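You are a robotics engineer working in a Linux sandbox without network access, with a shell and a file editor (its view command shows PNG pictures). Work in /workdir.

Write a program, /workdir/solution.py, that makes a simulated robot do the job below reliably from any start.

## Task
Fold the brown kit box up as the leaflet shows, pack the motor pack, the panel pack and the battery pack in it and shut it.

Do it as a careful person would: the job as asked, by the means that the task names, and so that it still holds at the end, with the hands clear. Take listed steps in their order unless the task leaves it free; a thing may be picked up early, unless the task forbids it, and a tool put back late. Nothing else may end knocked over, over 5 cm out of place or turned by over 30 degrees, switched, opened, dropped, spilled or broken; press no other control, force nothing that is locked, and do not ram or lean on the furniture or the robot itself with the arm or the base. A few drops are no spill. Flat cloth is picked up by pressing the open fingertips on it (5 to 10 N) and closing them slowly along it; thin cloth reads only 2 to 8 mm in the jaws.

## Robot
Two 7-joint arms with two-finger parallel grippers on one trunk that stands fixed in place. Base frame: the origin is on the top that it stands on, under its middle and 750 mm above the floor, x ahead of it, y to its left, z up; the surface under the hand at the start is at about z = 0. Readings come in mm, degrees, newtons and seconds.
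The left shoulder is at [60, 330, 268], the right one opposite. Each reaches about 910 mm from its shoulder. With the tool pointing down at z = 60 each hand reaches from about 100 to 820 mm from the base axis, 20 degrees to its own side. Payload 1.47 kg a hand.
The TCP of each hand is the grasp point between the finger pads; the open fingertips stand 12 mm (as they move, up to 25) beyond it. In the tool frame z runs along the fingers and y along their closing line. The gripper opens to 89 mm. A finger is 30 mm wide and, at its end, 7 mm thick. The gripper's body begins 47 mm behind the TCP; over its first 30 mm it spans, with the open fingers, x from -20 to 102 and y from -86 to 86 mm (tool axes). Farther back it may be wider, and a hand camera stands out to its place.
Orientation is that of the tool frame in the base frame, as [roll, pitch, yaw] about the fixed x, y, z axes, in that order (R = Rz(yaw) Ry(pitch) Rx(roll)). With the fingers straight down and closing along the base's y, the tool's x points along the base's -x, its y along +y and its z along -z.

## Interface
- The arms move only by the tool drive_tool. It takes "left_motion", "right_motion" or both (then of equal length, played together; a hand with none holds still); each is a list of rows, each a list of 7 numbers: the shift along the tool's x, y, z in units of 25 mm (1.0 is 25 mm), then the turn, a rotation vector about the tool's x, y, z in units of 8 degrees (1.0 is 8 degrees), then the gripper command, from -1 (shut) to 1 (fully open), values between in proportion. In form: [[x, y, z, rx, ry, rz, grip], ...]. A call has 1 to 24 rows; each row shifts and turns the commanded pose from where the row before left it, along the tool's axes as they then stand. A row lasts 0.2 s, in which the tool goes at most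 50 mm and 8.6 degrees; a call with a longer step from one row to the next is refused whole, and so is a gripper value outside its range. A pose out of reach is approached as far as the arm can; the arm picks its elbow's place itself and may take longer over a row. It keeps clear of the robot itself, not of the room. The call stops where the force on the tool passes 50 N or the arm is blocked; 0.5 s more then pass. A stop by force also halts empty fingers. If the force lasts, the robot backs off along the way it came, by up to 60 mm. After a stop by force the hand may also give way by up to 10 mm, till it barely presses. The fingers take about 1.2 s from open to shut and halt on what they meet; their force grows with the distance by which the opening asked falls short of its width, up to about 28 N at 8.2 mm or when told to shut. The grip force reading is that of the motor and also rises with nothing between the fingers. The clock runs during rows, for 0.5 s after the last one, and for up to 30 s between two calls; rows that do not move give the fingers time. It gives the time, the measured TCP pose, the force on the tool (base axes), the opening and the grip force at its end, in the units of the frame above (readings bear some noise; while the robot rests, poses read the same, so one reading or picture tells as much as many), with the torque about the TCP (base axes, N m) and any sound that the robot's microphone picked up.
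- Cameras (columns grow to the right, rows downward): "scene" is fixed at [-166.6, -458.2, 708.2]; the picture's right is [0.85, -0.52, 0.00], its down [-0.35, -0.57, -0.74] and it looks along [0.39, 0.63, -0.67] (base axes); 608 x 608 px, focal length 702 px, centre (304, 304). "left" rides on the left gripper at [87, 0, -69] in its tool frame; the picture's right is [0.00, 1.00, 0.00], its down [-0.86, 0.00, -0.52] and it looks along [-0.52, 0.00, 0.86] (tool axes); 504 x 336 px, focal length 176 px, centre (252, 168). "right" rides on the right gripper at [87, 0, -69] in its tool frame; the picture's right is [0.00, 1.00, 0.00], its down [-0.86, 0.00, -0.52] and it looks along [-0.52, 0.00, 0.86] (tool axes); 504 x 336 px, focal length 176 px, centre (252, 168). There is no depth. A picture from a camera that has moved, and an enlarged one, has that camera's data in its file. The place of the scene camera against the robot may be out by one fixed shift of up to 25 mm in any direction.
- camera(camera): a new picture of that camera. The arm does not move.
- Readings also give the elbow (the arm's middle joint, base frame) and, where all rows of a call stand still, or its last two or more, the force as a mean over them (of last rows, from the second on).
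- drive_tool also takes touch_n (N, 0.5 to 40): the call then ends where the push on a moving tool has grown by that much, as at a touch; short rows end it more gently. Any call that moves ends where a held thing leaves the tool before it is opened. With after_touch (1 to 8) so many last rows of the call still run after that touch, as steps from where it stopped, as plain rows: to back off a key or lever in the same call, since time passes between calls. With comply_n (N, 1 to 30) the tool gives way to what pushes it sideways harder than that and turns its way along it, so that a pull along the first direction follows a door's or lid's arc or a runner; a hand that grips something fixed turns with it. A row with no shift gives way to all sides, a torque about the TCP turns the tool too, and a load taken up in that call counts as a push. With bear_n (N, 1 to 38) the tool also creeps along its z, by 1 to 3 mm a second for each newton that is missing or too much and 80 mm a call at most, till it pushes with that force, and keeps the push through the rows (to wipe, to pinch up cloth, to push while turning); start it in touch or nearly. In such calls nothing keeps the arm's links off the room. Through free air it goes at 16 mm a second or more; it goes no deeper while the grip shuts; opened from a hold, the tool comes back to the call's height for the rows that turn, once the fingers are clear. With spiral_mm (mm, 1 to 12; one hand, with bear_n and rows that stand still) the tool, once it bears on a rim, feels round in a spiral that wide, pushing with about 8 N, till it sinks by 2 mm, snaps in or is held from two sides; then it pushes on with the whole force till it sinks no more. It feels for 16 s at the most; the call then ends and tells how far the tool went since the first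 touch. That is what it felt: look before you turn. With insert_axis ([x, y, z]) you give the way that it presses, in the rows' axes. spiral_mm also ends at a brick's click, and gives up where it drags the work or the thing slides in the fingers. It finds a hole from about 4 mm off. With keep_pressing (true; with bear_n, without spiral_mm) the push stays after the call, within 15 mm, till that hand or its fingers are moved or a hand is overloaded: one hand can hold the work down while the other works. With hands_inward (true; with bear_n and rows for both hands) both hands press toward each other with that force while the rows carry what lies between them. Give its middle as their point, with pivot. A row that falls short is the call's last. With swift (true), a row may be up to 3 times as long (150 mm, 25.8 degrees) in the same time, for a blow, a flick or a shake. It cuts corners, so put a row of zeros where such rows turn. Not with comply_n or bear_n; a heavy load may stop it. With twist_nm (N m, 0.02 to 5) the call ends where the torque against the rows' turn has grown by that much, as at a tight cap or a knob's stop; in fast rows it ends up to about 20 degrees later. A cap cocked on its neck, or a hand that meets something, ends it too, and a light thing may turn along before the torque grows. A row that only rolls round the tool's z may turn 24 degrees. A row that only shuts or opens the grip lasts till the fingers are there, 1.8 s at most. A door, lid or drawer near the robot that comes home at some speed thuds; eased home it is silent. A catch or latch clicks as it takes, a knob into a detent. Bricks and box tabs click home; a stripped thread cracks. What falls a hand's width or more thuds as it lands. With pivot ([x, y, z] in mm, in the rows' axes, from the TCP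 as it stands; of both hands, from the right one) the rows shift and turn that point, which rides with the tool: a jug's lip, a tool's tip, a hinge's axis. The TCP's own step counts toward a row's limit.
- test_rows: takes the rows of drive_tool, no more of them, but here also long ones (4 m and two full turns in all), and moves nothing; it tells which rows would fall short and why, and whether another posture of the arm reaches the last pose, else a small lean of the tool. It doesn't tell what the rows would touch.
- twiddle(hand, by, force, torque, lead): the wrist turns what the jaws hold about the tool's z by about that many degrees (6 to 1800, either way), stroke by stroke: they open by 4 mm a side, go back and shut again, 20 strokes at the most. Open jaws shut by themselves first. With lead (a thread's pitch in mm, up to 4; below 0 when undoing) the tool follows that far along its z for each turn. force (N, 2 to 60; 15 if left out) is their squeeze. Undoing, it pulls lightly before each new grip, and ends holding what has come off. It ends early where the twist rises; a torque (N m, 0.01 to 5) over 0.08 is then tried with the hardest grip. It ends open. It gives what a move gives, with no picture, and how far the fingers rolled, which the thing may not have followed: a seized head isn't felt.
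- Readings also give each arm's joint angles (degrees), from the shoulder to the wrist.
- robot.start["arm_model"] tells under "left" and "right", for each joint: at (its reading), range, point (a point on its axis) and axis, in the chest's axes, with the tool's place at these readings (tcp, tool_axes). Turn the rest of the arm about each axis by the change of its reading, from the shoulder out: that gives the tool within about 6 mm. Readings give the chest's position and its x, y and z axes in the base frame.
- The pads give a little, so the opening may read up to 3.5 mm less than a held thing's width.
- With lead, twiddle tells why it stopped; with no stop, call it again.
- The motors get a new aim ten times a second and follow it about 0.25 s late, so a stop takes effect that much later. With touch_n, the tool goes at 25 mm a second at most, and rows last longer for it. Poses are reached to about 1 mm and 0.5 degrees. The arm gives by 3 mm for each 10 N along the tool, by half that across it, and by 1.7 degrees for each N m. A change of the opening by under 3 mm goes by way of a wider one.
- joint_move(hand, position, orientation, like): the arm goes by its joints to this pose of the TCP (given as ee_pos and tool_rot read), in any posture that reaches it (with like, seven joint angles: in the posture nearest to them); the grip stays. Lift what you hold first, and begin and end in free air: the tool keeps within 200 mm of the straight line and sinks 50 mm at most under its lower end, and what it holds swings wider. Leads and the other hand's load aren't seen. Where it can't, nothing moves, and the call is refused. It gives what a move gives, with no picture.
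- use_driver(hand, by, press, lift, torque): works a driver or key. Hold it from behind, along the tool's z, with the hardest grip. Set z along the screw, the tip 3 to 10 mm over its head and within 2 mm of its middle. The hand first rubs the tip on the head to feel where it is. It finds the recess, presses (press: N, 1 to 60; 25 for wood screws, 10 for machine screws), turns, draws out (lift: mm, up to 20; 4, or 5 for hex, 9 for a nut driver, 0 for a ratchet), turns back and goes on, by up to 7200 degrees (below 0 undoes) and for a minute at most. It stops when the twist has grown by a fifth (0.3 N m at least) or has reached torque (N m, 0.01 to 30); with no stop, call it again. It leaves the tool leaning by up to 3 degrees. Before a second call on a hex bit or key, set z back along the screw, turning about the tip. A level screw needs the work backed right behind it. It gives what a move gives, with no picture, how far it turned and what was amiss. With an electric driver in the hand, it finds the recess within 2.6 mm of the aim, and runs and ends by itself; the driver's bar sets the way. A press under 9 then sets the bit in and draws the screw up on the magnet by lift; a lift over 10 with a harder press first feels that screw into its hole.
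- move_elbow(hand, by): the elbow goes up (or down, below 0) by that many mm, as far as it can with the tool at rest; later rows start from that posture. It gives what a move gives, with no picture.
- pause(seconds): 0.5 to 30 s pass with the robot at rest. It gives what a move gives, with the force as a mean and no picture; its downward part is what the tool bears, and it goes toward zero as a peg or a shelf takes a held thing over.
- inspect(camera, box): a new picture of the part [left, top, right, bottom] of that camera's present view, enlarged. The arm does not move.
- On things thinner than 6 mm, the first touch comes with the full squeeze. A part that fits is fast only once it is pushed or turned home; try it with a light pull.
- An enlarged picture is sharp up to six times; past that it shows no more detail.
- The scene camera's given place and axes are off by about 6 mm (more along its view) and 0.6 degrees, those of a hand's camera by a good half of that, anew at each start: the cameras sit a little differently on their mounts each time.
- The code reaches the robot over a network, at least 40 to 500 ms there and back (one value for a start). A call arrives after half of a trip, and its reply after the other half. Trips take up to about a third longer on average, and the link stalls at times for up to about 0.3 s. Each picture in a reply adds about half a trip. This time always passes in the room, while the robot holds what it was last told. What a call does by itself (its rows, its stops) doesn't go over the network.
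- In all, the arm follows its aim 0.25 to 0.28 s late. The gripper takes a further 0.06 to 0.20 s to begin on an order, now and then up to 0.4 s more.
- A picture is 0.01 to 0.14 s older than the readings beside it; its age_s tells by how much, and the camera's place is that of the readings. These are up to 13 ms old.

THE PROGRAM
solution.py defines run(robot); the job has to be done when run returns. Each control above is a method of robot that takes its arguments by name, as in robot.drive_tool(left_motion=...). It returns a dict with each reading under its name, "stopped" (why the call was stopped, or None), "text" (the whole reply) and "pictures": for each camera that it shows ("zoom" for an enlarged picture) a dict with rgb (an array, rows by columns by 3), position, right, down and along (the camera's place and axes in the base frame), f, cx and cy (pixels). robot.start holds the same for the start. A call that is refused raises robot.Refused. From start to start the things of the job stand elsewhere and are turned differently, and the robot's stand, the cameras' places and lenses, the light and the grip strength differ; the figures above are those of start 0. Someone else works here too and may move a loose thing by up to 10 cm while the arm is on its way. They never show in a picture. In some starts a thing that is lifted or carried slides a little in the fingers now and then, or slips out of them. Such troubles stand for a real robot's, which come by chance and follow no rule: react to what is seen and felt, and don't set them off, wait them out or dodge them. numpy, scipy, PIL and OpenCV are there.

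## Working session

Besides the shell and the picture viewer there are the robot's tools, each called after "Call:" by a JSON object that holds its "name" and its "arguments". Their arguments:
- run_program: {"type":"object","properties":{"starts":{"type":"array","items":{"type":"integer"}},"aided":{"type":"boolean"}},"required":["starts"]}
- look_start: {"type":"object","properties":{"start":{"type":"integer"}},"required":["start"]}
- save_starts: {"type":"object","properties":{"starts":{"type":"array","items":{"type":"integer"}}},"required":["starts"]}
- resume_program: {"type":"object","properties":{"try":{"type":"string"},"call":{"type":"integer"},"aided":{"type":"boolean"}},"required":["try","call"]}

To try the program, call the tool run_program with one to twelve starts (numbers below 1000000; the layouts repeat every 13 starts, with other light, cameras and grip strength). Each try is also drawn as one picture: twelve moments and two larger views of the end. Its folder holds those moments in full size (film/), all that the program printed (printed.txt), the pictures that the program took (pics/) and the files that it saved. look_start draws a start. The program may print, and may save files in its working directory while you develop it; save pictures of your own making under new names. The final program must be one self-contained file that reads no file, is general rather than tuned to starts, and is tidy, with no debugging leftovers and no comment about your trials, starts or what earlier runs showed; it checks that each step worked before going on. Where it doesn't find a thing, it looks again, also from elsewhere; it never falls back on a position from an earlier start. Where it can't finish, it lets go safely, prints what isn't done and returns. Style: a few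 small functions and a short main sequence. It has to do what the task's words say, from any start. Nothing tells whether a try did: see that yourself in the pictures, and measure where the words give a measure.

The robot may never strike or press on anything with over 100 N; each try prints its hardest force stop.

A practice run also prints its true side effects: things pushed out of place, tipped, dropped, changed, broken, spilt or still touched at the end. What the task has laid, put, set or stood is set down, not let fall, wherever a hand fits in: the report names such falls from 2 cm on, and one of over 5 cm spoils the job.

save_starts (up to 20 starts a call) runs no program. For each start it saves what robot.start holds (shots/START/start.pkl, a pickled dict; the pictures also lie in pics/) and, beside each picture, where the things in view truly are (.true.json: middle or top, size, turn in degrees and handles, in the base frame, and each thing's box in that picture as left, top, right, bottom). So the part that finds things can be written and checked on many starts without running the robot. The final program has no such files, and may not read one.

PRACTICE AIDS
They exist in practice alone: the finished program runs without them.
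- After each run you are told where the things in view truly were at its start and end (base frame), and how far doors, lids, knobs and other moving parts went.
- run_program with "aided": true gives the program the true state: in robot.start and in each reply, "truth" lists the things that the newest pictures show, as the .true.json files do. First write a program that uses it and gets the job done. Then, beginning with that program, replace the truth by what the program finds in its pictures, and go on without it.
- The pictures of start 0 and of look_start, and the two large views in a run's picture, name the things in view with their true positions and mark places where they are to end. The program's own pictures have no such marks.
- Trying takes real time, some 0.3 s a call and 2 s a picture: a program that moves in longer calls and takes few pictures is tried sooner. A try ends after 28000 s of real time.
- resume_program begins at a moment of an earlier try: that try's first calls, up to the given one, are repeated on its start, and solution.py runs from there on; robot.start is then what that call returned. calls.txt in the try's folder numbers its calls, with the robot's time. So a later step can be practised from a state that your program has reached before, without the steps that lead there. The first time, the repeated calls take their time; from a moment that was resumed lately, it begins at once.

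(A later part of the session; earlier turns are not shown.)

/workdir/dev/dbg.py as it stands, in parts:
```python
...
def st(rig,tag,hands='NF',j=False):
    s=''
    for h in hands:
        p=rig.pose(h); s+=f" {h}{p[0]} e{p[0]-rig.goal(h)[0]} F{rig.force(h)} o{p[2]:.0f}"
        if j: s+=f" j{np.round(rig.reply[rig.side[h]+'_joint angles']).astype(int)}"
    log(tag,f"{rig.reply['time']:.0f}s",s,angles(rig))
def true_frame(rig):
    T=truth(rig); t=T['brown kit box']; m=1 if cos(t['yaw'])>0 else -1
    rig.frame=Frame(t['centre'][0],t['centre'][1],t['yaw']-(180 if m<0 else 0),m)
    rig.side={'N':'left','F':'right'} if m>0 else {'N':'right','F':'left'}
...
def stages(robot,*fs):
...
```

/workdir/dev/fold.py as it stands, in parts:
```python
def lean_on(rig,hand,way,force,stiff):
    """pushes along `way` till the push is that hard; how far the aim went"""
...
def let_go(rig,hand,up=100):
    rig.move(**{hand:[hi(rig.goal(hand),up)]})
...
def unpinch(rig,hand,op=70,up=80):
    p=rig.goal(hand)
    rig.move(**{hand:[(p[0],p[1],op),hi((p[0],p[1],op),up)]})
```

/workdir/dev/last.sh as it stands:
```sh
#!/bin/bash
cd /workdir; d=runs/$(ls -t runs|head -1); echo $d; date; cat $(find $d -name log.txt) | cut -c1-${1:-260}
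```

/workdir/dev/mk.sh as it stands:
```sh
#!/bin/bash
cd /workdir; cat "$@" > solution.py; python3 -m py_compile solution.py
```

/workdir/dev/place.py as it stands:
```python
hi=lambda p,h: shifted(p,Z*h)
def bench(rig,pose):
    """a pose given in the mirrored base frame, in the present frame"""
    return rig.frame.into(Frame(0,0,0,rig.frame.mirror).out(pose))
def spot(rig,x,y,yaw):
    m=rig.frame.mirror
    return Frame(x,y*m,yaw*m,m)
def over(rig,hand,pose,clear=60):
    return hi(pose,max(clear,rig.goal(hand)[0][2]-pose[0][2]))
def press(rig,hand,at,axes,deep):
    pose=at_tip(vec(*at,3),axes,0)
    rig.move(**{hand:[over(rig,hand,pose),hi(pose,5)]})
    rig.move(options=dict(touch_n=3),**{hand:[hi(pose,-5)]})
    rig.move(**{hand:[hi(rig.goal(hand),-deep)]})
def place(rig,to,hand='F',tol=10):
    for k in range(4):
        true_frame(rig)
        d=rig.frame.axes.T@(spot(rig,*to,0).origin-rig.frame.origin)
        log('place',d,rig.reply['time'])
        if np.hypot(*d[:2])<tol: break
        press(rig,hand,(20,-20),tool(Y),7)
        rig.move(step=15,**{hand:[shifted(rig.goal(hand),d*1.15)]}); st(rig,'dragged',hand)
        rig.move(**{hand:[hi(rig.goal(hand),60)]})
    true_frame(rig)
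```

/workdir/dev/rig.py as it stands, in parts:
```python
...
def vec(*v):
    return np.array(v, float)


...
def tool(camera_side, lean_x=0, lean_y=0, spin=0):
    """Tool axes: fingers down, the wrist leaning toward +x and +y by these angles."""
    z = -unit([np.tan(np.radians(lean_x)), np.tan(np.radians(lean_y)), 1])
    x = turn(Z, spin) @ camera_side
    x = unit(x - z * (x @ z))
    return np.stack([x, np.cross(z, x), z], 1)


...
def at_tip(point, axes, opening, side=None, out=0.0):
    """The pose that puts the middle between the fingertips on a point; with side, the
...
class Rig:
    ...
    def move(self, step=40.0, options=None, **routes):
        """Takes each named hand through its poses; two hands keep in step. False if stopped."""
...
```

```bash
cd /workdir; cat > dev/s4.py <<'E'
def roll(rig):
    true_frame(rig)
    def B(y,z,op,lean=0):
        return at_tip(vec(-36,y-15,z),tool(Y,lean),op,X)
    def go(tag,*p,step=10): rig.move(F=list(p),step=step); st(rig,tag,'F')
    rig.move(F=[B(-165,130,0),B(-165,55,0)])
    go('up',B(-110,58,0),B(-80,64,0),B(-62,65,20),step=12)
    go('astride',B(-60,64,89),B(-60,64,89),B(-60,64,89),B(-59,62,89,-16))
    go('side in',*[B(-58,z,op,lean) for z,op,lean in ((61,80,-17),(60,72,-18),(59,65,-18))])
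    go('flat',B(-55,56,64,-16),B(-52,52,63,-13),step=2)
    go('press',B(-51,48,63,-11),step=2)
    lean_on(rig,'F',-Z,28,2.6)
def lock(rig):
    unpinch(rig,'N',30,70); st(rig,'N off')
    T=lambda y,z,op: at_tip(vec(60,y,z),tool(X),op,Y)
    rig.move(N=[T(-15,110,58),T(-15,50,58)]); st(rig,'N over',j=1)
    for y,z in ((-22,36),(-32,26),(-45,18),(-58,14)):
        rig.move(N=[T(y,z,y+74)],step=5); st(rig,'roll')
    p=at_tip(vec(60,-68,14),tool(X),0)
    rig.move(N=[p,p,p,p]); st(rig,'squeezed')
    let_go(rig,'F',60)
    unpinch(rig,'N',30); st(rig,'free')
def run(robot):
    stages(robot,roll,lock)
E
dev/mk.sh dev/rig.py dev/dbg.py dev/place.py dev/fold.py dev/s2.py dev/s4.py
```

```text
(no output)
```

Call:
{"name": "resume_program", "arguments": {"try": "037_start3", "call": 80, "aided": true}}

```text
start 3: the program ran to its end; ended at 172 s after 23 calls; force stops 0; side effects: kit box front is still touched; kit box roll is still touched; kit box inner is still touched; picture: runs/042_start3/film.png
truly, at the start (base frame, mm): brown kit box middle [174.0, 145.0, 2.0], turned -12.0 degrees; motor pack middle [197.0, -169.0, 22.0], turned -63.0 degrees; brown kit box inside top [174.0, 147.0, 3.0], turned -12.0 degrees; panel pack middle [270.0, -140.0, 17.0], turned -72.0 degrees; battery pack middle [342.0, -111.0, 18.0], turned -60.0 degrees; box leaflet middle [473.0, 211.0, 133.0], turned -81.0 degrees; brown kit box right back ear middle [312.0, 213.0, 2.0], turned to 0.0 degrees (shut 90.0, open 0.0); brown kit box right side middle [292.0, 120.0, 2.0], turned to 0.0 degrees (shut 90.0, open 0.0); brown kit box right lid wing middle [321.0, 307.0, 2.0], turned to 0.0 degrees (shut 90.0, open 0.0); pack board middle [270.0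, -140.0, 4.0], turned -68.0 degrees; brown kit box right front ear middle [272.0, 25.0, 2.0], turned to -0.0 degrees (shut 90.0, open 0.0); brown kit box back wall middle [194.0, 239.0, 2.0], turned to -0.0 degrees (shut 90.0, open 0.0); brown kit box lid middle [213.0, 327.0, 2.0], turned to 0.0 degrees (shut 90.0, open 0.0); brown kit box lid flap middle [231.0, 411.0, 2.0], turned to 0.0 degrees (shut 90.0, open 0.0); brown kit box front wall middle [154.0, 52.0, 2.0], turned to -0.0 degrees (shut 90.0, open 0.0); brown kit box wall top middle [148.0, 25.0, 2.0], turned to -0.0 degrees (shut 90.0, open 0.0)
truly, at the end (base frame, mm): brown kit box middle [207.0, 136.0, 48.0], turned 5.0 degrees; motor pack middle [197.0, -169.0, 22.0], turned -63.0 degrees; brown kit box inside top [207.0, 138.0, 50.0], turned 5.0 degrees; panel pack middle [270.0, -140.0, 17.0], turned -72.0 degrees; battery pack middle [342.0, -111.0, 18.0], turned -60.0 degrees; brown kit box right front ear middle [270.0, 75.0, 96.0], turned to 89.4 degrees (shut 90.0, open 0.0); brown kit box left front ear middle [140.0, 63.0, 57.0], turned to 89.4 degrees (shut 90.0, open 0.0); brown kit box wall top middle [198.0, 69.0, 99.0], turned to 83.7 degrees (shut 90.0, open 0.0); brown kit box inner wall middle [202.0, 87.0, 82.0], turned to 57.2 degrees (shut 90.0, open 0.0); brown kit box right side middle [293.0, 146.0, 99.0], turned to 88.7 degrees (shut 90.0, open 0.0); brown kit box front wall middle [205.0, 65.0, 76.0], turned to 87.4 degrees (shut 90.0, open 0.0); brown kit box left side middle [108.0, 129.0, 44.0], turned to 88.7 degrees (shut 90.0, open 0.0); brown kit box right back ear middle [262.0, 218.0, 87.0], turned to 75.7 degrees (shut 90.0, open 0.0); brown kit box back wall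 middle [200.0, 232.0, 42.0], turned to 1.7 degrees (shut 90.0, open 0.0); box leaflet middle [473.0, 211.0, 133.0], turned -81.0 degrees; pack board middle [270.0, -140.0, 4.0], turned -68.0 degrees
truly, parts that move: brown kit box right back ear turns from 90 (shut) to 0 (open) degrees: 0 at the start, 0 to 75.9 on the way, 75.7 at the end; brown kit box right side turns from 90 (shut) to 0 (open) degrees: 0 at the start, 0 to 90.1 on the way, 88.7 at the end; brown kit box right lid wing turns from 90 (shut) to 0 (open) degrees: 0 at the start, 0 to 0.1 on the way, 0.1 at the end; brown kit box right front ear turns from 90 (shut) to 0 (open) degrees: -0 at the start, -0 to 94.2 on the way, 89.4 at the end; brown kit box back wall turns from 90 (shut) to 0 (open) degrees: -0 at the start, -0 to 1.7 on the way, 1.7 at the end; brown kit box lid turns from 90 (shut) to 0 (open) degrees: 0 at the start, 0 to 0 on the way, -0 at the end; brown kit box lid flap turns from 90 (shut) to 0 (open) degrees: 0 at the start, 0 to 0 on the way, 0 at the end; brown kit box front wall turns from 90 (shut) to 0 (open) degrees: -0 at the start, -0 to 90.7 on the way, 87.4 at the end
```

```bash
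cd /workdir; dev/last.sh 280
```

```text
runs/042_start3
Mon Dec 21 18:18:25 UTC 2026
up 146s  F[-47.  -76.4  89.9] e[-1.   0.6 -0.2] F[-0.9 -2.9  2. ] o20 fw=91 iw=30 nfe=96 ns=68 fbe=76 ffe=90 fs=90 wt=10 box[0 2 2] -1 t0
astride 148s  F[-82.1 -73.2  62. ] e[0.  0.8 0.6] F[-0.2 -4.6  3.8] o89 fw=91 iw=38 nbe=-11 nfe=99 ns=69 fbe=76 ffe=90 fs=90 wt=13 box[0 2 2] -1 t0
side in 149s  F[-74.4 -71.7  69. ] e[-1.4  1.3  1.2] F[-3.2 -3.9  5. ] o67 fw=91 iw=47 nbe=-11 nfe=90 ns=89 fbe=76 ffe=90 fs=90 wt=16 box[0 2 2] -1 t0
flat 151s  F[-72.2 -67.5  67.8] e[-0.9 -0.5  3.1] F[-1.4 -7.7  8.3] o65 fw=90 iw=57 nbe=-11 nfe=90 ns=90 fbe=76 ffe=90 fs=90 wt=30 box[0 3 2] -2 t0
press 152s  F[-71.  -65.2  66.9] e[-0.2  0.8  5. ] F[ -2.1 -10.6  16.5] o66 fw=91 iw=46 nbe=-11 nfe=91 ns=90 fbe=76 ffe=91 fs=90 wt=45 box[0 3 2] -2 t0
lean 4 12.6 156s  F[-70.2 -62.   61.1] e[ 0.6  4.  11.8] F[ -1.6 -12.1  26.9] o68 fw=91 iw=26 nbe=-11 nfe=94 ns=90 fbe=76 ffe=94 fs=90 wt=86 box[0 4 2] -2 t0
==== roll done, calls 11
N off 158s  N[ 95.9  33.7 107.8] e[0. 0. 0.] F[-0.7 -1.3  0.2] o30 F[-70.  -61.5  61.1] e[ 0.8  4.5 11.8] F[ -2.3 -10.3  26.3] o68 fw=91 iw=26 nbe=-11 nfe=94 ns=90 fbe=76 ffe=94 fs=90 wt=87 box[0 4 2] -2 t0
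N over 161s  N[ 62.8 -46.4  73.1] e[0. 0. 0.] F[0.5 0.2 0.1] o58 j[ 99 -24 -57 160 -34  39  78] F[-70.  -61.1  61.1] e[ 0.8  4.9 11.8] F[-2.3 -9.2 26.7] o68 j[ 82   6   1 142 -24  30   8] fw=91 iw=26 nbe=-11 nfe=94 ns=90 fbe=76 ffe=94 fs=90 wt=88 box[0 4 2] -2 t0
roll 163s  N[ 58.4 -46.1  58.6] e[0. 0. 0.] F[-0.4  0.2  0.7] o52 F[-70.  -61.   61.1] e[ 0.8  5.  11.8] F[-1.8 -9.7 24.9] o68 fw=91 iw=26 nbe=-11 nfe=94 ns=90 fbe=76 ffe=94 fs=90 wt=88 box[1 5 2] -2 t0
roll 164s  N[ 60.7 -53.4  50.1] e[0. 0. 0.] F[-0.9  0.8  1. ] o42 F[-70.1 -60.9  61.2] e[ 0.7  5.1 11.9] F[-1.8 -9.  25.2] o68 fw=91 iw=38 nbe=-11 nfe=94 ns=90 fbe=76 ffe=93 fs=90 wt=91 box[1 5 2] -2 t0
roll 165s  N[ 59.9 -58.8  42.3] e[-0.1  0.7 -0.5] F[1.4 2.9 1.4] o30 F[-70.  -60.8  61.1] e[ 0.8  5.2 11.8] F[-2.2 -7.7 24.4] o68 fw=91 iw=56 nbe=-11 nfe=92 ns=90 fbe=76 ffe=92 fs=90 wt=95 box[1 5 2] -2 t0
roll 167s  N[ 60.  -60.7  40.5] e[-0.   5.3  1.4] F[-0.1 16.6 15.4] o24 F[-69.9 -61.4  60.9] e[ 0.9  4.6 11.6] F[-1.8 -9.1 25.7] o68 fw=90 iw=61 nbe=-11 nfe=90 ns=90 fbe=76 ffe=90 fs=90 wt=96 box[1 4 2] -2 t0
squeezed 168s  N[ 59.9 -62.1  40.6] e[-0.1  5.9  2.2] F[-0.2 20.1 20.6] o23 F[-69.6 -62.6  60.4] e[ 1.2  3.4 11.1] F[-2.  -9.4 25.1] o68 fw=89 iw=63 nbe=-11 nfe=90 ns=90 fbe=76 ffe=90 fs=90 wt=96 box[1 4 2] -2 t0
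   ! 19 stopped in row 2 (right hand): the held thing left the tool; the commanded pose is now the measured one
free 172s  N[ 60.7 -68.5 119.3] e[0. 0. 0.] F[-0.6 -0.3 -1.3] o31 F[-70.5 -68.5 106.7] e[ 0.1  0.1 -0.2] F[0.  0.2 0.2] o63 bw=2 fw=88 iw=57 nbe=-11 nfe=89 ns=89 fbe=76 ffe=89 fs=89 wt=84 box[ 11 -11  48] -1 t17
==== lock done, calls 21
```

```bash
cd /workdir && ls dev && wc -l dev/*.py && cat dev/mk.sh dev/last.sh
```

```text
dbg.py
e1.py
e2.py
fam.py
fold.py
kin.py
last.sh
lib0.py
m.py
maps.py
mk.sh
place.py
pp.py
reach.py
rig.py
s0.py
s1.py
s2.py
s3.py
s4.py
sols.py
u.py
x1.py
   54 dev/dbg.py
   22 dev/e1.py
   23 dev/e2.py
   29 dev/fam.py
   64 dev/fold.py
   24 dev/kin.py
   79 dev/lib0.py
   15 dev/m.py
   30 dev/maps.py
   24 dev/place.py
    6 dev/pp.py
   26 dev/reach.py
  154 dev/rig.py
   34 dev/s0.py
   29 dev/s1.py
   29 dev/s2.py
   59 dev/s3.py
   24 dev/s4.py
   18 dev/sols.py
   16 dev/u.py
   11 dev/x1.py
  770 total
#!/bin/bash
cd /workdir; cat "$@" > solution.py; python3 -m py_compile solution.py
#!/bin/bash
cd /workdir; d=runs/$(ls -t runs|head -1); echo $d; date; cat $(find $d -name log.txt) | cut -c1-${1:-260}
```

```bash
cd /workdir && cat dev/rig.py dev/dbg.py dev/place.py dev/fold.py
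```

```text
import re

import numpy as np
from scipy.spatial.transform import Rotation

X, Y, Z = np.eye(3)
WIDE = 89.0                      # the jaws' full opening


class Failed(Exception):
    """A step did not work and cannot be put right."""


def vec(*v):
    return np.array(v, float)


def unit(v):
    return np.asarray(v, float) / np.linalg.norm(v)


def turn(axis, degrees):
    return Rotation.from_rotvec(unit(axis) * np.radians(degrees)).as_matrix()


def sin(degrees):
    return np.sin(np.radians(degrees))


def cos(degrees):
    return np.cos(np.radians(degrees))


def tool(camera_side, lean_x=0, lean_y=0, spin=0):
    """Tool axes: fingers down, the wrist leaning toward +x and +y by these angles."""
    z = -unit([np.tan(np.radians(lean_x)), np.tan(np.radians(lean_y)), 1])
    x = turn(Z, spin) @ camera_side
    x = unit(x - z * (x @ z))
    return np.stack([x, np.cross(z, x), z], 1)


def tip_length(opening):
    """How far the fingertips stand beyond the TCP; they swing on 55 mm links."""
    return np.sqrt(55 ** 2 - (opening / 2 - 9) ** 2) - 29.9


def at_tip(point, axes, opening, side=None, out=0.0):
    """The pose that puts the middle between the fingertips on a point; with side, the
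    inner edge of the fingertip on that side (or the place `out` mm behind that edge)."""
    tcp = point - axes[:, 2] * tip_length(opening)
    if side is not None:
        tcp = tcp - axes[:, 1] * np.sign(axes[:, 1] @ side) * (opening / 2 + out)
    return tcp, axes, opening


def between(a, b, step=40.0, rows=1):
    """Evenly spaced poses from a (left out) to b, each within a row's limits."""
    swing = Rotation.from_matrix(a[1].T @ b[1]).as_rotvec()
    n = int(max(rows, np.ceil(np.linalg.norm(b[0] - a[0]) / step), np.ceil(np.degrees(np.linalg.norm(swing)) / 8.4)))
    return [(a[0] + (b[0] - a[0]) * t, a[1] @ Rotation.from_rotvec(swing * t).as_matrix(), b[2])
            for t in np.arange(1, n + 1) / n]


def shifted(pose, by, opening=None):
    return pose[0] + by, pose[1], pose[2] if opening is None else opening


class Frame:
    """A frame on the table; y may be mirrored."""

    def __init__(self, x=0.0, y=0.0, yaw=0.0, mirror=1):
        self.origin, self.yaw, self.mirror = vec(x, y, 0), yaw, mirror
        self.flip = np.diag([1.0, mirror, 1.0])
        self.axes = turn(Z, yaw) @ self.flip

    def out(self, pose):
        return self.origin + self.axes @ pose[0], self.axes @ pose[1] @ self.flip, pose[2]

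    def into(self, pose):
        return self.axes.T @ (pose[0] - self.origin), self.axes.T @ pose[1] @ self.flip, pose[2]


class Rig:
    """The two arms. Poses are (TCP, tool axes, opening) in self.frame."""

    def __init__(self, robot):
        self.robot, self.reply, self.frame = robot, robot.start, Frame()
        self.side, self.carrying = {'N': 'left', 'F': 'right'}, False
        self.aim = {side: self.read(side) for side in ('left', 'right')}

    def read(self, side):
        axes = Rotation.from_euler('xyz', self.reply[side + '_tool_rot'], degrees=True).as_matrix()
        return vec(*self.reply[side + '_ee_pos']), axes, self.reply[side + '_opening']

    def pose(self, hand):
        return self.frame.into(self.read(self.side[hand]))

    def goal(self, hand):
        return self.frame.into(self.aim[self.side[hand]])

    def force(self, hand):
        return self.frame.axes.T @ vec(*self.reply[self.side[hand] + '_contact_force'])

    def rows(self, side, path):
        rows, (p, r, _) = [], self.aim[side]
        for q, s, opening in path:
            swing = np.degrees(Rotation.from_matrix(r.T @ s).as_rotvec())
            grip = np.clip(2 * opening / WIDE - 1, -1, 1)
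            rows.append([float(v) for v in (*(r.T @ (q - p) / 25), *(swing / 8), grip)])
            p, r = q, s
        return rows

    def move(self, step=40.0, options=None, **routes):
        """Takes each named hand through its poses; two hands keep in step. False if stopped."""
        here = {hand: self.goal(hand) for hand in routes}
        paths = {self.side[hand]: [] for hand in routes}
        for i in range(max(map(len, routes.values()))):
            there = {hand: route[min(i, len(route) - 1)] for hand, route in routes.items()}
            n = max(len(between(here[hand], there[hand], step)) for hand in routes)
            for hand in routes:
                paths[self.side[hand]] += map(self.frame.out, between(here[hand], there[hand], step, n))
            here = there
        while any(paths.values()):
            motions = {side + '_motion': self.rows(side, path[:24]) for side, path in paths.items()}
            self.reply = self.robot.drive_tool(**motions, **(options or {}))
            stopped = self.reply['stopped']
            short = [float(mm) for mm in re.findall(r'short by ([\d.]+) mm', self.reply['text'])]
            for side, path in paths.items():
                self.aim[side] = path[:24][-1]
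                if stopped or options or np.linalg.norm(self.reply[side + '_contact_force']) < 2:
                    self.aim[side] = self.read(side)[:2] + self.aim[side][2:]
            if stopped:
                self.aim = {side: self.read(side)[:2] + aim[2:] for side, aim in self.aim.items()}
            if max(short, default=0) > 6:
                raise Failed('a pose was out of reach')
            if stopped and 'left the tool' in stopped and not self.carrying:
                row = int(re.search(r'row (\d+)', stopped).group(1))
                paths = {side: between(self.aim[side], path[row - 1], rows=3) + path[row:] for side, path in paths.items()}
            elif stopped and not options:
                raise Failed(stopped)
            elif stopped:
                return False
            else:
                paths = {side: path[24:] for side, path in paths.items()}
        return True

    def swing(self, hand, pose, like=None):
        """Goes by the joints, in the posture nearest to `like`."""
        side = self.side[hand]
        p, r, _ = self.frame.out(pose)
        self.reply = self.robot.joint_move(
            hand=side, position=p.tolist(), orientation=Rotation.from_matrix(r).as_euler('xyz', degrees=True).tolist(),
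            **({'like': list(like)} if like is not None else {}))
        self.aim[side] = self.read(side)[:2] + self.aim[side][2:]
np.set_printoptions(precision=1, suppress=True, linewidth=220)
_log=open('log.txt','w')
def log(*a):
    _log.write(' '.join(str(x) for x in a)+'\n'); _log.flush()
_seen={}
def truth(rig):
    T={t['name'].replace('brown kit box ',''):t for t in rig.reply.get('truth',[])}; return T
def angles(rig):
    T=truth(rig); m=rig.frame.mirror
    up=m*np.sign(cos(T['brown kit box']['yaw']))*m if 'brown kit box' in T else 1
    def nm(n):
        w=n.split()
        if w[0] in('left','right'): w[0]='far' if (w[0]=='right')==(m>0) else 'near'
        return ''.join(x[0] for x in w) if len(w)>1 else n
    s=' '.join(f"{nm(n)}={t['now']:.0f}" for n,t in sorted(T.items()) if 'now' in t and abs(t['now'])>1.5)
    if 'brown kit box' in T:
        t=T['brown kit box']; c=rig.frame.axes.T@(vec(*t['centre'])-rig.frame.origin); dy=(t['yaw']-rig.frame.yaw-(180 if m<0 else 0)+180)%360-180
        s+=f" box{np.round(c).astype(int)} {dy*m:.0f} t{t['tilt']}"
    return s
def st(rig,tag,hands='NF',j=False):
    s=''
    for h in hands:
        p=rig.pose(h); s+=f" {h}{p[0]} e{p[0]-rig.goal(h)[0]} F{rig.force(h)} o{p[2]:.0f}"
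        if j: s+=f" j{np.round(rig.reply[rig.side[h]+'_joint angles']).astype(int)}"
    log(tag,f"{rig.reply['time']:.0f}s",s,angles(rig))
def true_frame(rig):
    T=truth(rig); t=T['brown kit box']; m=1 if cos(t['yaw'])>0 else -1
    rig.frame=Frame(t['centre'][0],t['centre'][1],t['yaw']-(180 if m<0 else 0),m)
    rig.side={'N':'left','F':'right'} if m>0 else {'N':'right','F':'left'}
def shot(rig,cam):
    rig.reply={**rig.reply,**rig.robot.camera(camera=rig.side.get(cam,cam))}
def zoom(rig,p,half,scene):
    c=scene; d=rig.frame.out((vec(*p),np.eye(3),0))[0]-c['position']; z=d@c['along']
    u=c['cx']+c['f']*(d@c['right'])/z; v=c['cy']+c['f']*(d@c['down'])/z; w=half*c['f']/z
    rig.reply={**rig.reply,**rig.robot.inspect(camera='scene',box=[int(max(0,u-w)),int(max(0,v-w)),int(min(608,u+w)),int(min(608,v+w))])}
class Count:
    def __init__(s,r,n=0): s.r=r; s.n=n; s.start=r.start; s.Refused=r.Refused
    def __getattr__(s,k):
        f=getattr(s.r,k)
        def g(**a):
            s.n+=1
            r=f(**a)
            for l in r.get('text','').split('\n') if k not in('camera','inspect','test_rows') else []:
                if l and not l.startswith(('stops so','time','left_','right_','chest','left joints','right joints')) and 'changed by as much' not in l: log('   !',s.n,l[:200])
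            return r
        return g
def stages(robot,*fs):
    rig=Rig(Count(robot)); true_frame(rig)
    rig.scene=(robot.start['pictures'].get('scene') or robot.camera(camera='scene')['pictures']['scene'])
    try:
        for f in fs:
            f(rig); log('====',f.__name__,'done, calls',rig.robot.n)
    except (Failed,robot.Refused) as e: log('FAILED',e); st(rig,'at',j=1)
    zoom(rig,(0,0,30),220,rig.scene)
hi=lambda p,h: shifted(p,Z*h)
def bench(rig,pose):
    """a pose given in the mirrored base frame, in the present frame"""
    return rig.frame.into(Frame(0,0,0,rig.frame.mirror).out(pose))
def spot(rig,x,y,yaw):
    m=rig.frame.mirror
    return Frame(x,y*m,yaw*m,m)
def over(rig,hand,pose,clear=60):
    return hi(pose,max(clear,rig.goal(hand)[0][2]-pose[0][2]))
def press(rig,hand,at,axes,deep):
    pose=at_tip(vec(*at,3),axes,0)
    rig.move(**{hand:[over(rig,hand,pose),hi(pose,5)]})
    rig.move(options=dict(touch_n=3),**{hand:[hi(pose,-5)]})
    rig.move(**{hand:[hi(rig.goal(hand),-deep)]})
def place(rig,to,hand='F',tol=10):
    for k in range(4):
        true_frame(rig)
        d=rig.frame.axes.T@(spot(rig,*to,0).origin-rig.frame.origin)
        log('place',d,rig.reply['time'])
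        if np.hypot(*d[:2])<tol: break
        press(rig,hand,(20,-20),tool(Y),7)
        rig.move(step=15,**{hand:[shifted(rig.goal(hand),d*1.15)]}); st(rig,'dragged',hand)
        rig.move(**{hand:[hi(rig.goal(hand),60)]})
    true_frame(rig)
def lean_on(rig,hand,way,force,stiff):
    """pushes along `way` till the push is that hard; how far the aim went"""
    more=0
    for k in range(5):
        have=-rig.force(hand)@way
        if have>force-1.5: break
        d=max(1,(force-have)/stiff); more+=d
        p=shifted(rig.goal(hand),way*d); rig.move(**{hand:[p]}); rig.aim[rig.side[hand]]=rig.frame.out(p)
    st(rig,f'lean {k} {more:.1f}',hand)
def hold(rig,hand,at,axes=None,force=26):
    pose=at_tip(vec(*at,3),tool(Y) if axes is None else axes,0)
    rig.move(**{hand:[over(rig,hand,pose),hi(pose,8),hi(pose,2),hi(pose,-5)]})
    lean_on(rig,hand,-Z,force,2.6); st(rig,'hold',hand,1)
def let_go(rig,hand,up=100):
    rig.move(**{hand:[hi(rig.goal(hand),up)]})
class Flap:
    """a panel worked by the inner pad of the outer finger. hinge: point on the crease; out: flat direction to the free edge"""
    def __init__(s,rig,hand,hinge,out,length,camera,lean=5,op=45):
        s.rig,s.hand,s.hinge,s.out,s.length,s.op=rig,hand,hinge,out,length,op
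        s.axes=tool(camera,lean*out[0],lean*out[1]); s.off=0
    def at(s,angle,inward=0,down=0,op=None):
        edge=s.hinge+s.out*(s.length*cos(angle)+1.5*sin(angle)-inward-s.off)+Z*(s.length*sin(angle)-1.5*cos(angle)-down)
        return at_tip(edge,s.axes,s.op if op is None else op,s.out)
    def go(s,*poses,**k):
        return s.rig.move(**{s.hand:list(poses)},**k)
    def crack(s,force=14,first=30):
        rig,hand,at=s.rig,s.hand,s.at
        start=at(0,-7)
        s.go(over(rig,hand,start),hi(start,8),hi(start,3),hi(start,-2)); st(rig,'table',hand,1)
        dz=rig.pose(hand)[0][2]-start[0][2]
        s.go(at(0,-7,-dz),at(0,6,-dz),step=4); st(rig,'edge',hand)
        lean_on(rig,hand,-s.out,force,2.2)
        s.off=(at(0)[0]-rig.pose(hand)[0])@s.out-1.5; more=(at(0)[0]-rig.goal(hand)[0])@s.out; log('  dz %.1f off %.1f more %.1f'%(dz,s.off,more))
        s.go(*[at(a,more,-dz) for a in np.linspace(0,first,6)[1:]]); st(rig,'first',hand)
        s.go(at(first,-2),at(15,-4),at(10,-5),at(10,-5,min(7,s.length*sin(10))))
        st(rig,'released',hand)
    def face(s,angle,r,lean=15,op=24):
        """fingertip on the outer face"""
        p=s.hinge+s.out*(r*cos(angle)+1.5*sin(angle)-s.off)+Z*(r*sin(angle)-1.5*cos(angle))
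        return at_tip(p,tool(s.axes[:,0]*(1,1,0),lean*s.out[0],lean*s.out[1]),op,s.out)
    def fold(s,top=162):
        r=s.length-11
        s.go(*[s.at(a,1.5,np.interp(a,[50,80],[7,11]),None if a<55 else 34) for a in np.arange(12,81,6)],*[s.face(a,r) for a in np.r_[np.arange(90,top,8),top,top]]); st(s.rig,'folded',s.hand,1)
        s.go(*[s.face(a,r) for a in np.arange(top-12,70,-12)],s.face(70,r,op=40),hi(s.face(70,r,op=40),70)); st(s.rig,'left',s.hand)
def sweep_ear(rig,hand,s,e,axes,r=36,z=14,top=150,out=38):
    """s: side (+1 far), e: end (+1 back); the shut fingers' edge nearest the hinge does it"""
    def at(a,r=r,out=0):
        d=vec(-s*sin(a),e*cos(a),0); n=vec(s*cos(a),e*sin(a),0)
        return at_tip(vec(s*98,e*68.2,z)+d*r+n*(1.5+out)+vec(s*np.interp(a,[80,100],[7,-7]),e*15,0),axes,0)
    start=at(0,27,out)
    rig.move(**{hand:[over(rig,hand,start,70),start]}); st(rig,'beside',hand,1)
    rig.move(**{hand:[at(0,27)]+[at(a,min(r,27+a/4)) for a in np.r_[np.arange(15,top,12),top,top]]}); st(rig,'ear in',hand,1)
    rig.move(**{hand:[at(a) for a in np.arange(top-15,55,-15)]+[at(60),hi(at(60),70)]}); st(rig,'ear out',hand)
def pinch_side(rig,hand,s,y,axes,op=70,z=14):
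    p=at_tip(vec(s*96.3,y,z),axes,0)
    if op: rig.move(**{hand:[over(rig,hand,(p[0],p[1],op),70),(p[0],p[1],op)]})
    rig.move(**{hand:[p,p,p]}); st(rig,'pinched',hand,1)
def carry(rig,hand,to):
    here=rig.goal(hand); new=spot(rig,*to)
    rig.move(step=15,**{hand:[rig.frame.into(new.out(here))]})
    rig.frame=new; st(rig,'carried',hand,1)
def unpinch(rig,hand,op=70,up=80):
    p=rig.goal(hand)
    rig.move(**{hand:[(p[0],p[1],op),hi((p[0],p[1],op),up)]})
```

```bash
cd /workdir && cat dev/s2.py dev/s3.py dev/s4.py; ls; ls tries 2>/dev/null | tail -5
```

```text
def onbox(rig,x,y):
    return bench(rig,(vec(x,y,0),np.eye(3),0))[0][:2]
def baxes(rig,axes):
    return bench(rig,(vec(0,0,0),axes,0))[1]
def far_half(rig):
    rig.move(N=[bench(rig,(vec(330,330,300),tool(-Y),0))],F=[bench(rig,(vec(250,-50,250),tool(Y),0))]); st(rig,'parked',j=1)
    place(rig,(108,146))
    yaw=rig.frame.yaw*rig.frame.mirror
    ax=baxes(rig,tool(-X,-6,-10,spin=min(yaw,0)))
    rig.move(F=[bench(rig,(vec(280,0,150),tool(Y),45))])
    rig.move(N=[bench(rig,(vec(220,150,250),tool(-X,spin=45),0)),at_tip(vec(*onbox(rig,44,112),120),ax,0)]); st(rig,'over',j=1)
    hold(rig,'N',onbox(rig,44,112),ax)
    side=Flap(rig,'F',vec(96.3,-10,1.5),X,48.7,Y); side.crack(); side.fold()
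    sweep_ear(rig,'F',1,-1,tool(Y,8))
    sweep_ear(rig,'F',1,1,tool(Y,8))
    pinch_side(rig,'F',1,0,tool(Y),60)
    let_go(rig,'N',120)
    carry(rig,'F',(188,148,7))
    unpinch(rig,'F',40); st(rig,'free')
def near_half(rig):
    true_frame(rig)
    rig.move(F=[at_tip(vec(60,-290,150),tool(Y),45)])
    rig.swing('N',at_tip(vec(55,5,150),tool(X,10,spin=20),0),[88,-50,-47,155,-28,73,92]); st(rig,'N over','N',1)
    hold(rig,'N',(55,5),tool(X,10,spin=20))
    rig.move(F=[at_tip(vec(-30,-150,130),tool(Y),45),at_tip(vec(-90,-40,120),tool(Y),45)]); st(rig,'F over','F',1)
    side=Flap(rig,'F',vec(-96.3,-5,1.5),-X,48.7,Y); side.crack(); side.fold()
    sweep_ear(rig,'F',-1,-1,tool(Y,10,20),out=28)
def run(robot):
    stages(robot,near_half)
def near_ear(rig):
    true_frame(rig); st(rig,'start')
    def at(a):
        r=np.interp(a,[20,60],[27,36])
        d=vec(sin(a),-cos(a),0); n=vec(-cos(a),-sin(a),0); ax=tool(Y,np.interp(a,[60,110],[-12,6]),np.interp(a,[25,45,65,80],[20,10,2,0]))
        return at_tip(vec(-98,-68.2,14)+d*r+n*1.5+vec(-np.interp(a,[80,100],[7,-7]),-15,0),ax,0)
    p=lambda x,y,z: at_tip(vec(x,y,z),tool(Y,-12,20),0)
    rig.move(F=[over(rig,'F',p(-130,-75,45),50),p(-130,-75,45),p(-122,-78,14)]); st(rig,'beside','F',1)
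    rig.move(F=[p(-114,-100,14),at(0)],step=10); st(rig,'at0','F')
    rig.move(F=[at(a) for a in (10,20,30)]); st(rig,'30','F')
    rig.move(F=[at(a) for a in (40,50,60)]); st(rig,'60','F')
    rig.move(F=[at(a) for a in np.r_[np.arange(72,150,12),150,150]]); st(rig,'ear in','F',1)
    rig.move(F=[at(a) for a in np.arange(135,55,-15)]+[at(60),hi(at(60),70)]); st(rig,'ear out','F')
def front_up(rig):
    true_frame(rig)
    ax=tool(X,8)
    rig.move(F=[at_tip(vec(0,-150,150),tool(Y,spin=45),45),at_tip(vec(55,-160,120),tool(-X),45)]); st(rig,'F over','F',1)
    let_go(rig,'N',25); hold(rig,'N',(66,42),ax)
    true_frame(rig)
    f=Flap(rig,'F',vec(55,-71.5,1.5),-Y,103.5,-X); at=f.at
    start=at(0,-7)
    f.go(hi(start,8),hi(start,3),hi(start,0)); st(rig,'table','F')
    f.go(at(0,6),step=4); st(rig,'edge','F')
    lean_on(rig,'F',Y,13,2.2)
    f.off=(at(0)[0]-rig.pose('F')[0])@f.out-1.5; more=(at(0)[0]-rig.goal('F')[0])@f.out-f.off*0; log('off',f.off,'more',more)
    e=lambda a: vec(0,-cos(a),sin(a))
    def edge(a,r=48.7,fw=0): return vec(55,-71.5+f.off,1.5)+47.8*e(fw)+7*e((a+fw)/2)+r*e(a)
    tip=lambda p,op=45,lean=5: at_tip(p,tool(-X,0,-lean),op,-Y)
    f.go(*[tip(edge(a,48.7-more*np.interp(a,[20,65],[1,.55]))-1.5*Z) for a in (5,12,22,33,44,55,66)]); st(rig,'curled','F')
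    f.go(*[tip(edge(a,56)) for a in (50,30)],tip(edge(0,56)+Z*2)); st(rig,'released','F')
    f.go(*[tip(edge(a,47.5)-Z*np.interp(a,[15,50,80],[9,9,16]),np.interp(a,[50,80],[45,20])) for a in np.arange(14,91,7.6)]); st(rig,'upright','F')
    grip=lambda fw: at_tip(edge(90,24,fw),tool(-X),0)
    f.go(grip(0),grip(0),grip(0)); st(rig,'pinched','F')
    for part in (np.arange(8,49,8),np.arange(56,89,8)):
        f.go(*[grip(a) for a in part]); st(rig,'up','F')
    zoom(rig,(0,-50,30),130,rig.scene)
    p=grip(60); f.go(grip(75),p,(p[0],p[1],40),hi((p[0]-Y*15,p[1],40),70)); st(rig,'back','F')
def far_pinch(rig):
    true_frame(rig)
    let_go(rig,'N',25); let_go(rig,'N',60)
    pinch_side(rig,'N',1,35,tool(Y),50)
def roll(rig):
    true_frame(rig)
    def B(x,y,z,op,lean=0,spin=0):
        ax=tool(Y,lean,0,spin); return at_tip(vec(x,y,z),ax,op,turn(Z,spin)@X)
    rig.move(F=[B(-20,-180,130,0),B(-20,-180,55,0)]); st(rig,'before','F')
    rig.move(F=[B(-30,-125,58,0),B(-36,-95,66,0),B(-36,-72,72,0),B(-36,-62,66,30)],step=12); st(rig,'up','F')
    rig.move(F=[B(-36,-60,65,89),B(-36,-60,65,89),B(-36,-60,64,89,-16)],step=4); st(rig,'astride','F',1)
    rig.move(F=[B(-12,-58,60,89,-16)],step=6); st(rig,'side in','F')
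    rig.move(F=[B(-10,-45,54,89,-11),B(-10,-32,50,89,-8)],step=6); st(rig,'flat','F')
    rig.move(F=[B(-9,-28,44,89,-4)],step=6); st(rig,'caught','F'); shot(rig,'N')
    rig.move(F=[B(-14,-30,44,89,4),B(-14,-38,44,60,0,45),B(-14,-38,44,40,0,90)],step=6); st(rig,'spun','F',1)
    for y,z in ((-42,32),(-50,22),(-58,18)):
        rig.move(F=[B(-14,y,z,y+73,0,90)],step=4); st(rig,'roll','F')
    p=at_tip(vec(-14,-68,14),tool(-X),0)
    rig.move(F=[p,p,p,p]); st(rig,'squeezed','F'); shot(rig,'N')
    unpinch(rig,'F',30); st(rig,'free','F')
def run(robot):
    stages(robot,roll)
def roll(rig):
    true_frame(rig)
    def B(y,z,op,lean=0):
        return at_tip(vec(-36,y-15,z),tool(Y,lean),op,X)
    def go(tag,*p,step=10): rig.move(F=list(p),step=step); st(rig,tag,'F')
    rig.move(F=[B(-165,130,0),B(-165,55,0)])
    go('up',B(-110,58,0),B(-80,64,0),B(-62,65,20),step=12)
    go('astride',B(-60,64,89),B(-60,64,89),B(-60,64,89),B(-59,62,89,-16))
    go('side in',*[B(-58,z,op,lean) for z,op,lean in ((61,80,-17),(60,72,-18),(59,65,-18))])
    go('flat',B(-55,56,64,-16),B(-52,52,63,-13),step=2)
    go('press',B(-51,48,63,-11),step=2)
    lean_on(rig,'F',-Z,28,2.6)
def lock(rig):
    unpinch(rig,'N',30,70); st(rig,'N off')
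    T=lambda y,z,op: at_tip(vec(60,y,z),tool(X),op,Y)
    rig.move(N=[T(-15,110,58),T(-15,50,58)]); st(rig,'N over',j=1)
    for y,z in ((-22,36),(-32,26),(-45,18),(-58,14)):
        rig.move(N=[T(y,z,y+74)],step=5); st(rig,'roll')
    p=at_tip(vec(60,-68,14),tool(X),0)
    rig.move(N=[p,p,p,p]); st(rig,'squeezed')
    let_go(rig,'F',60)
    unpinch(rig,'N',30); st(rig,'free')
def run(robot):
    stages(robot,roll,lock)
__pycache__
dev
pics
runs
shots
solution.py
start0
```

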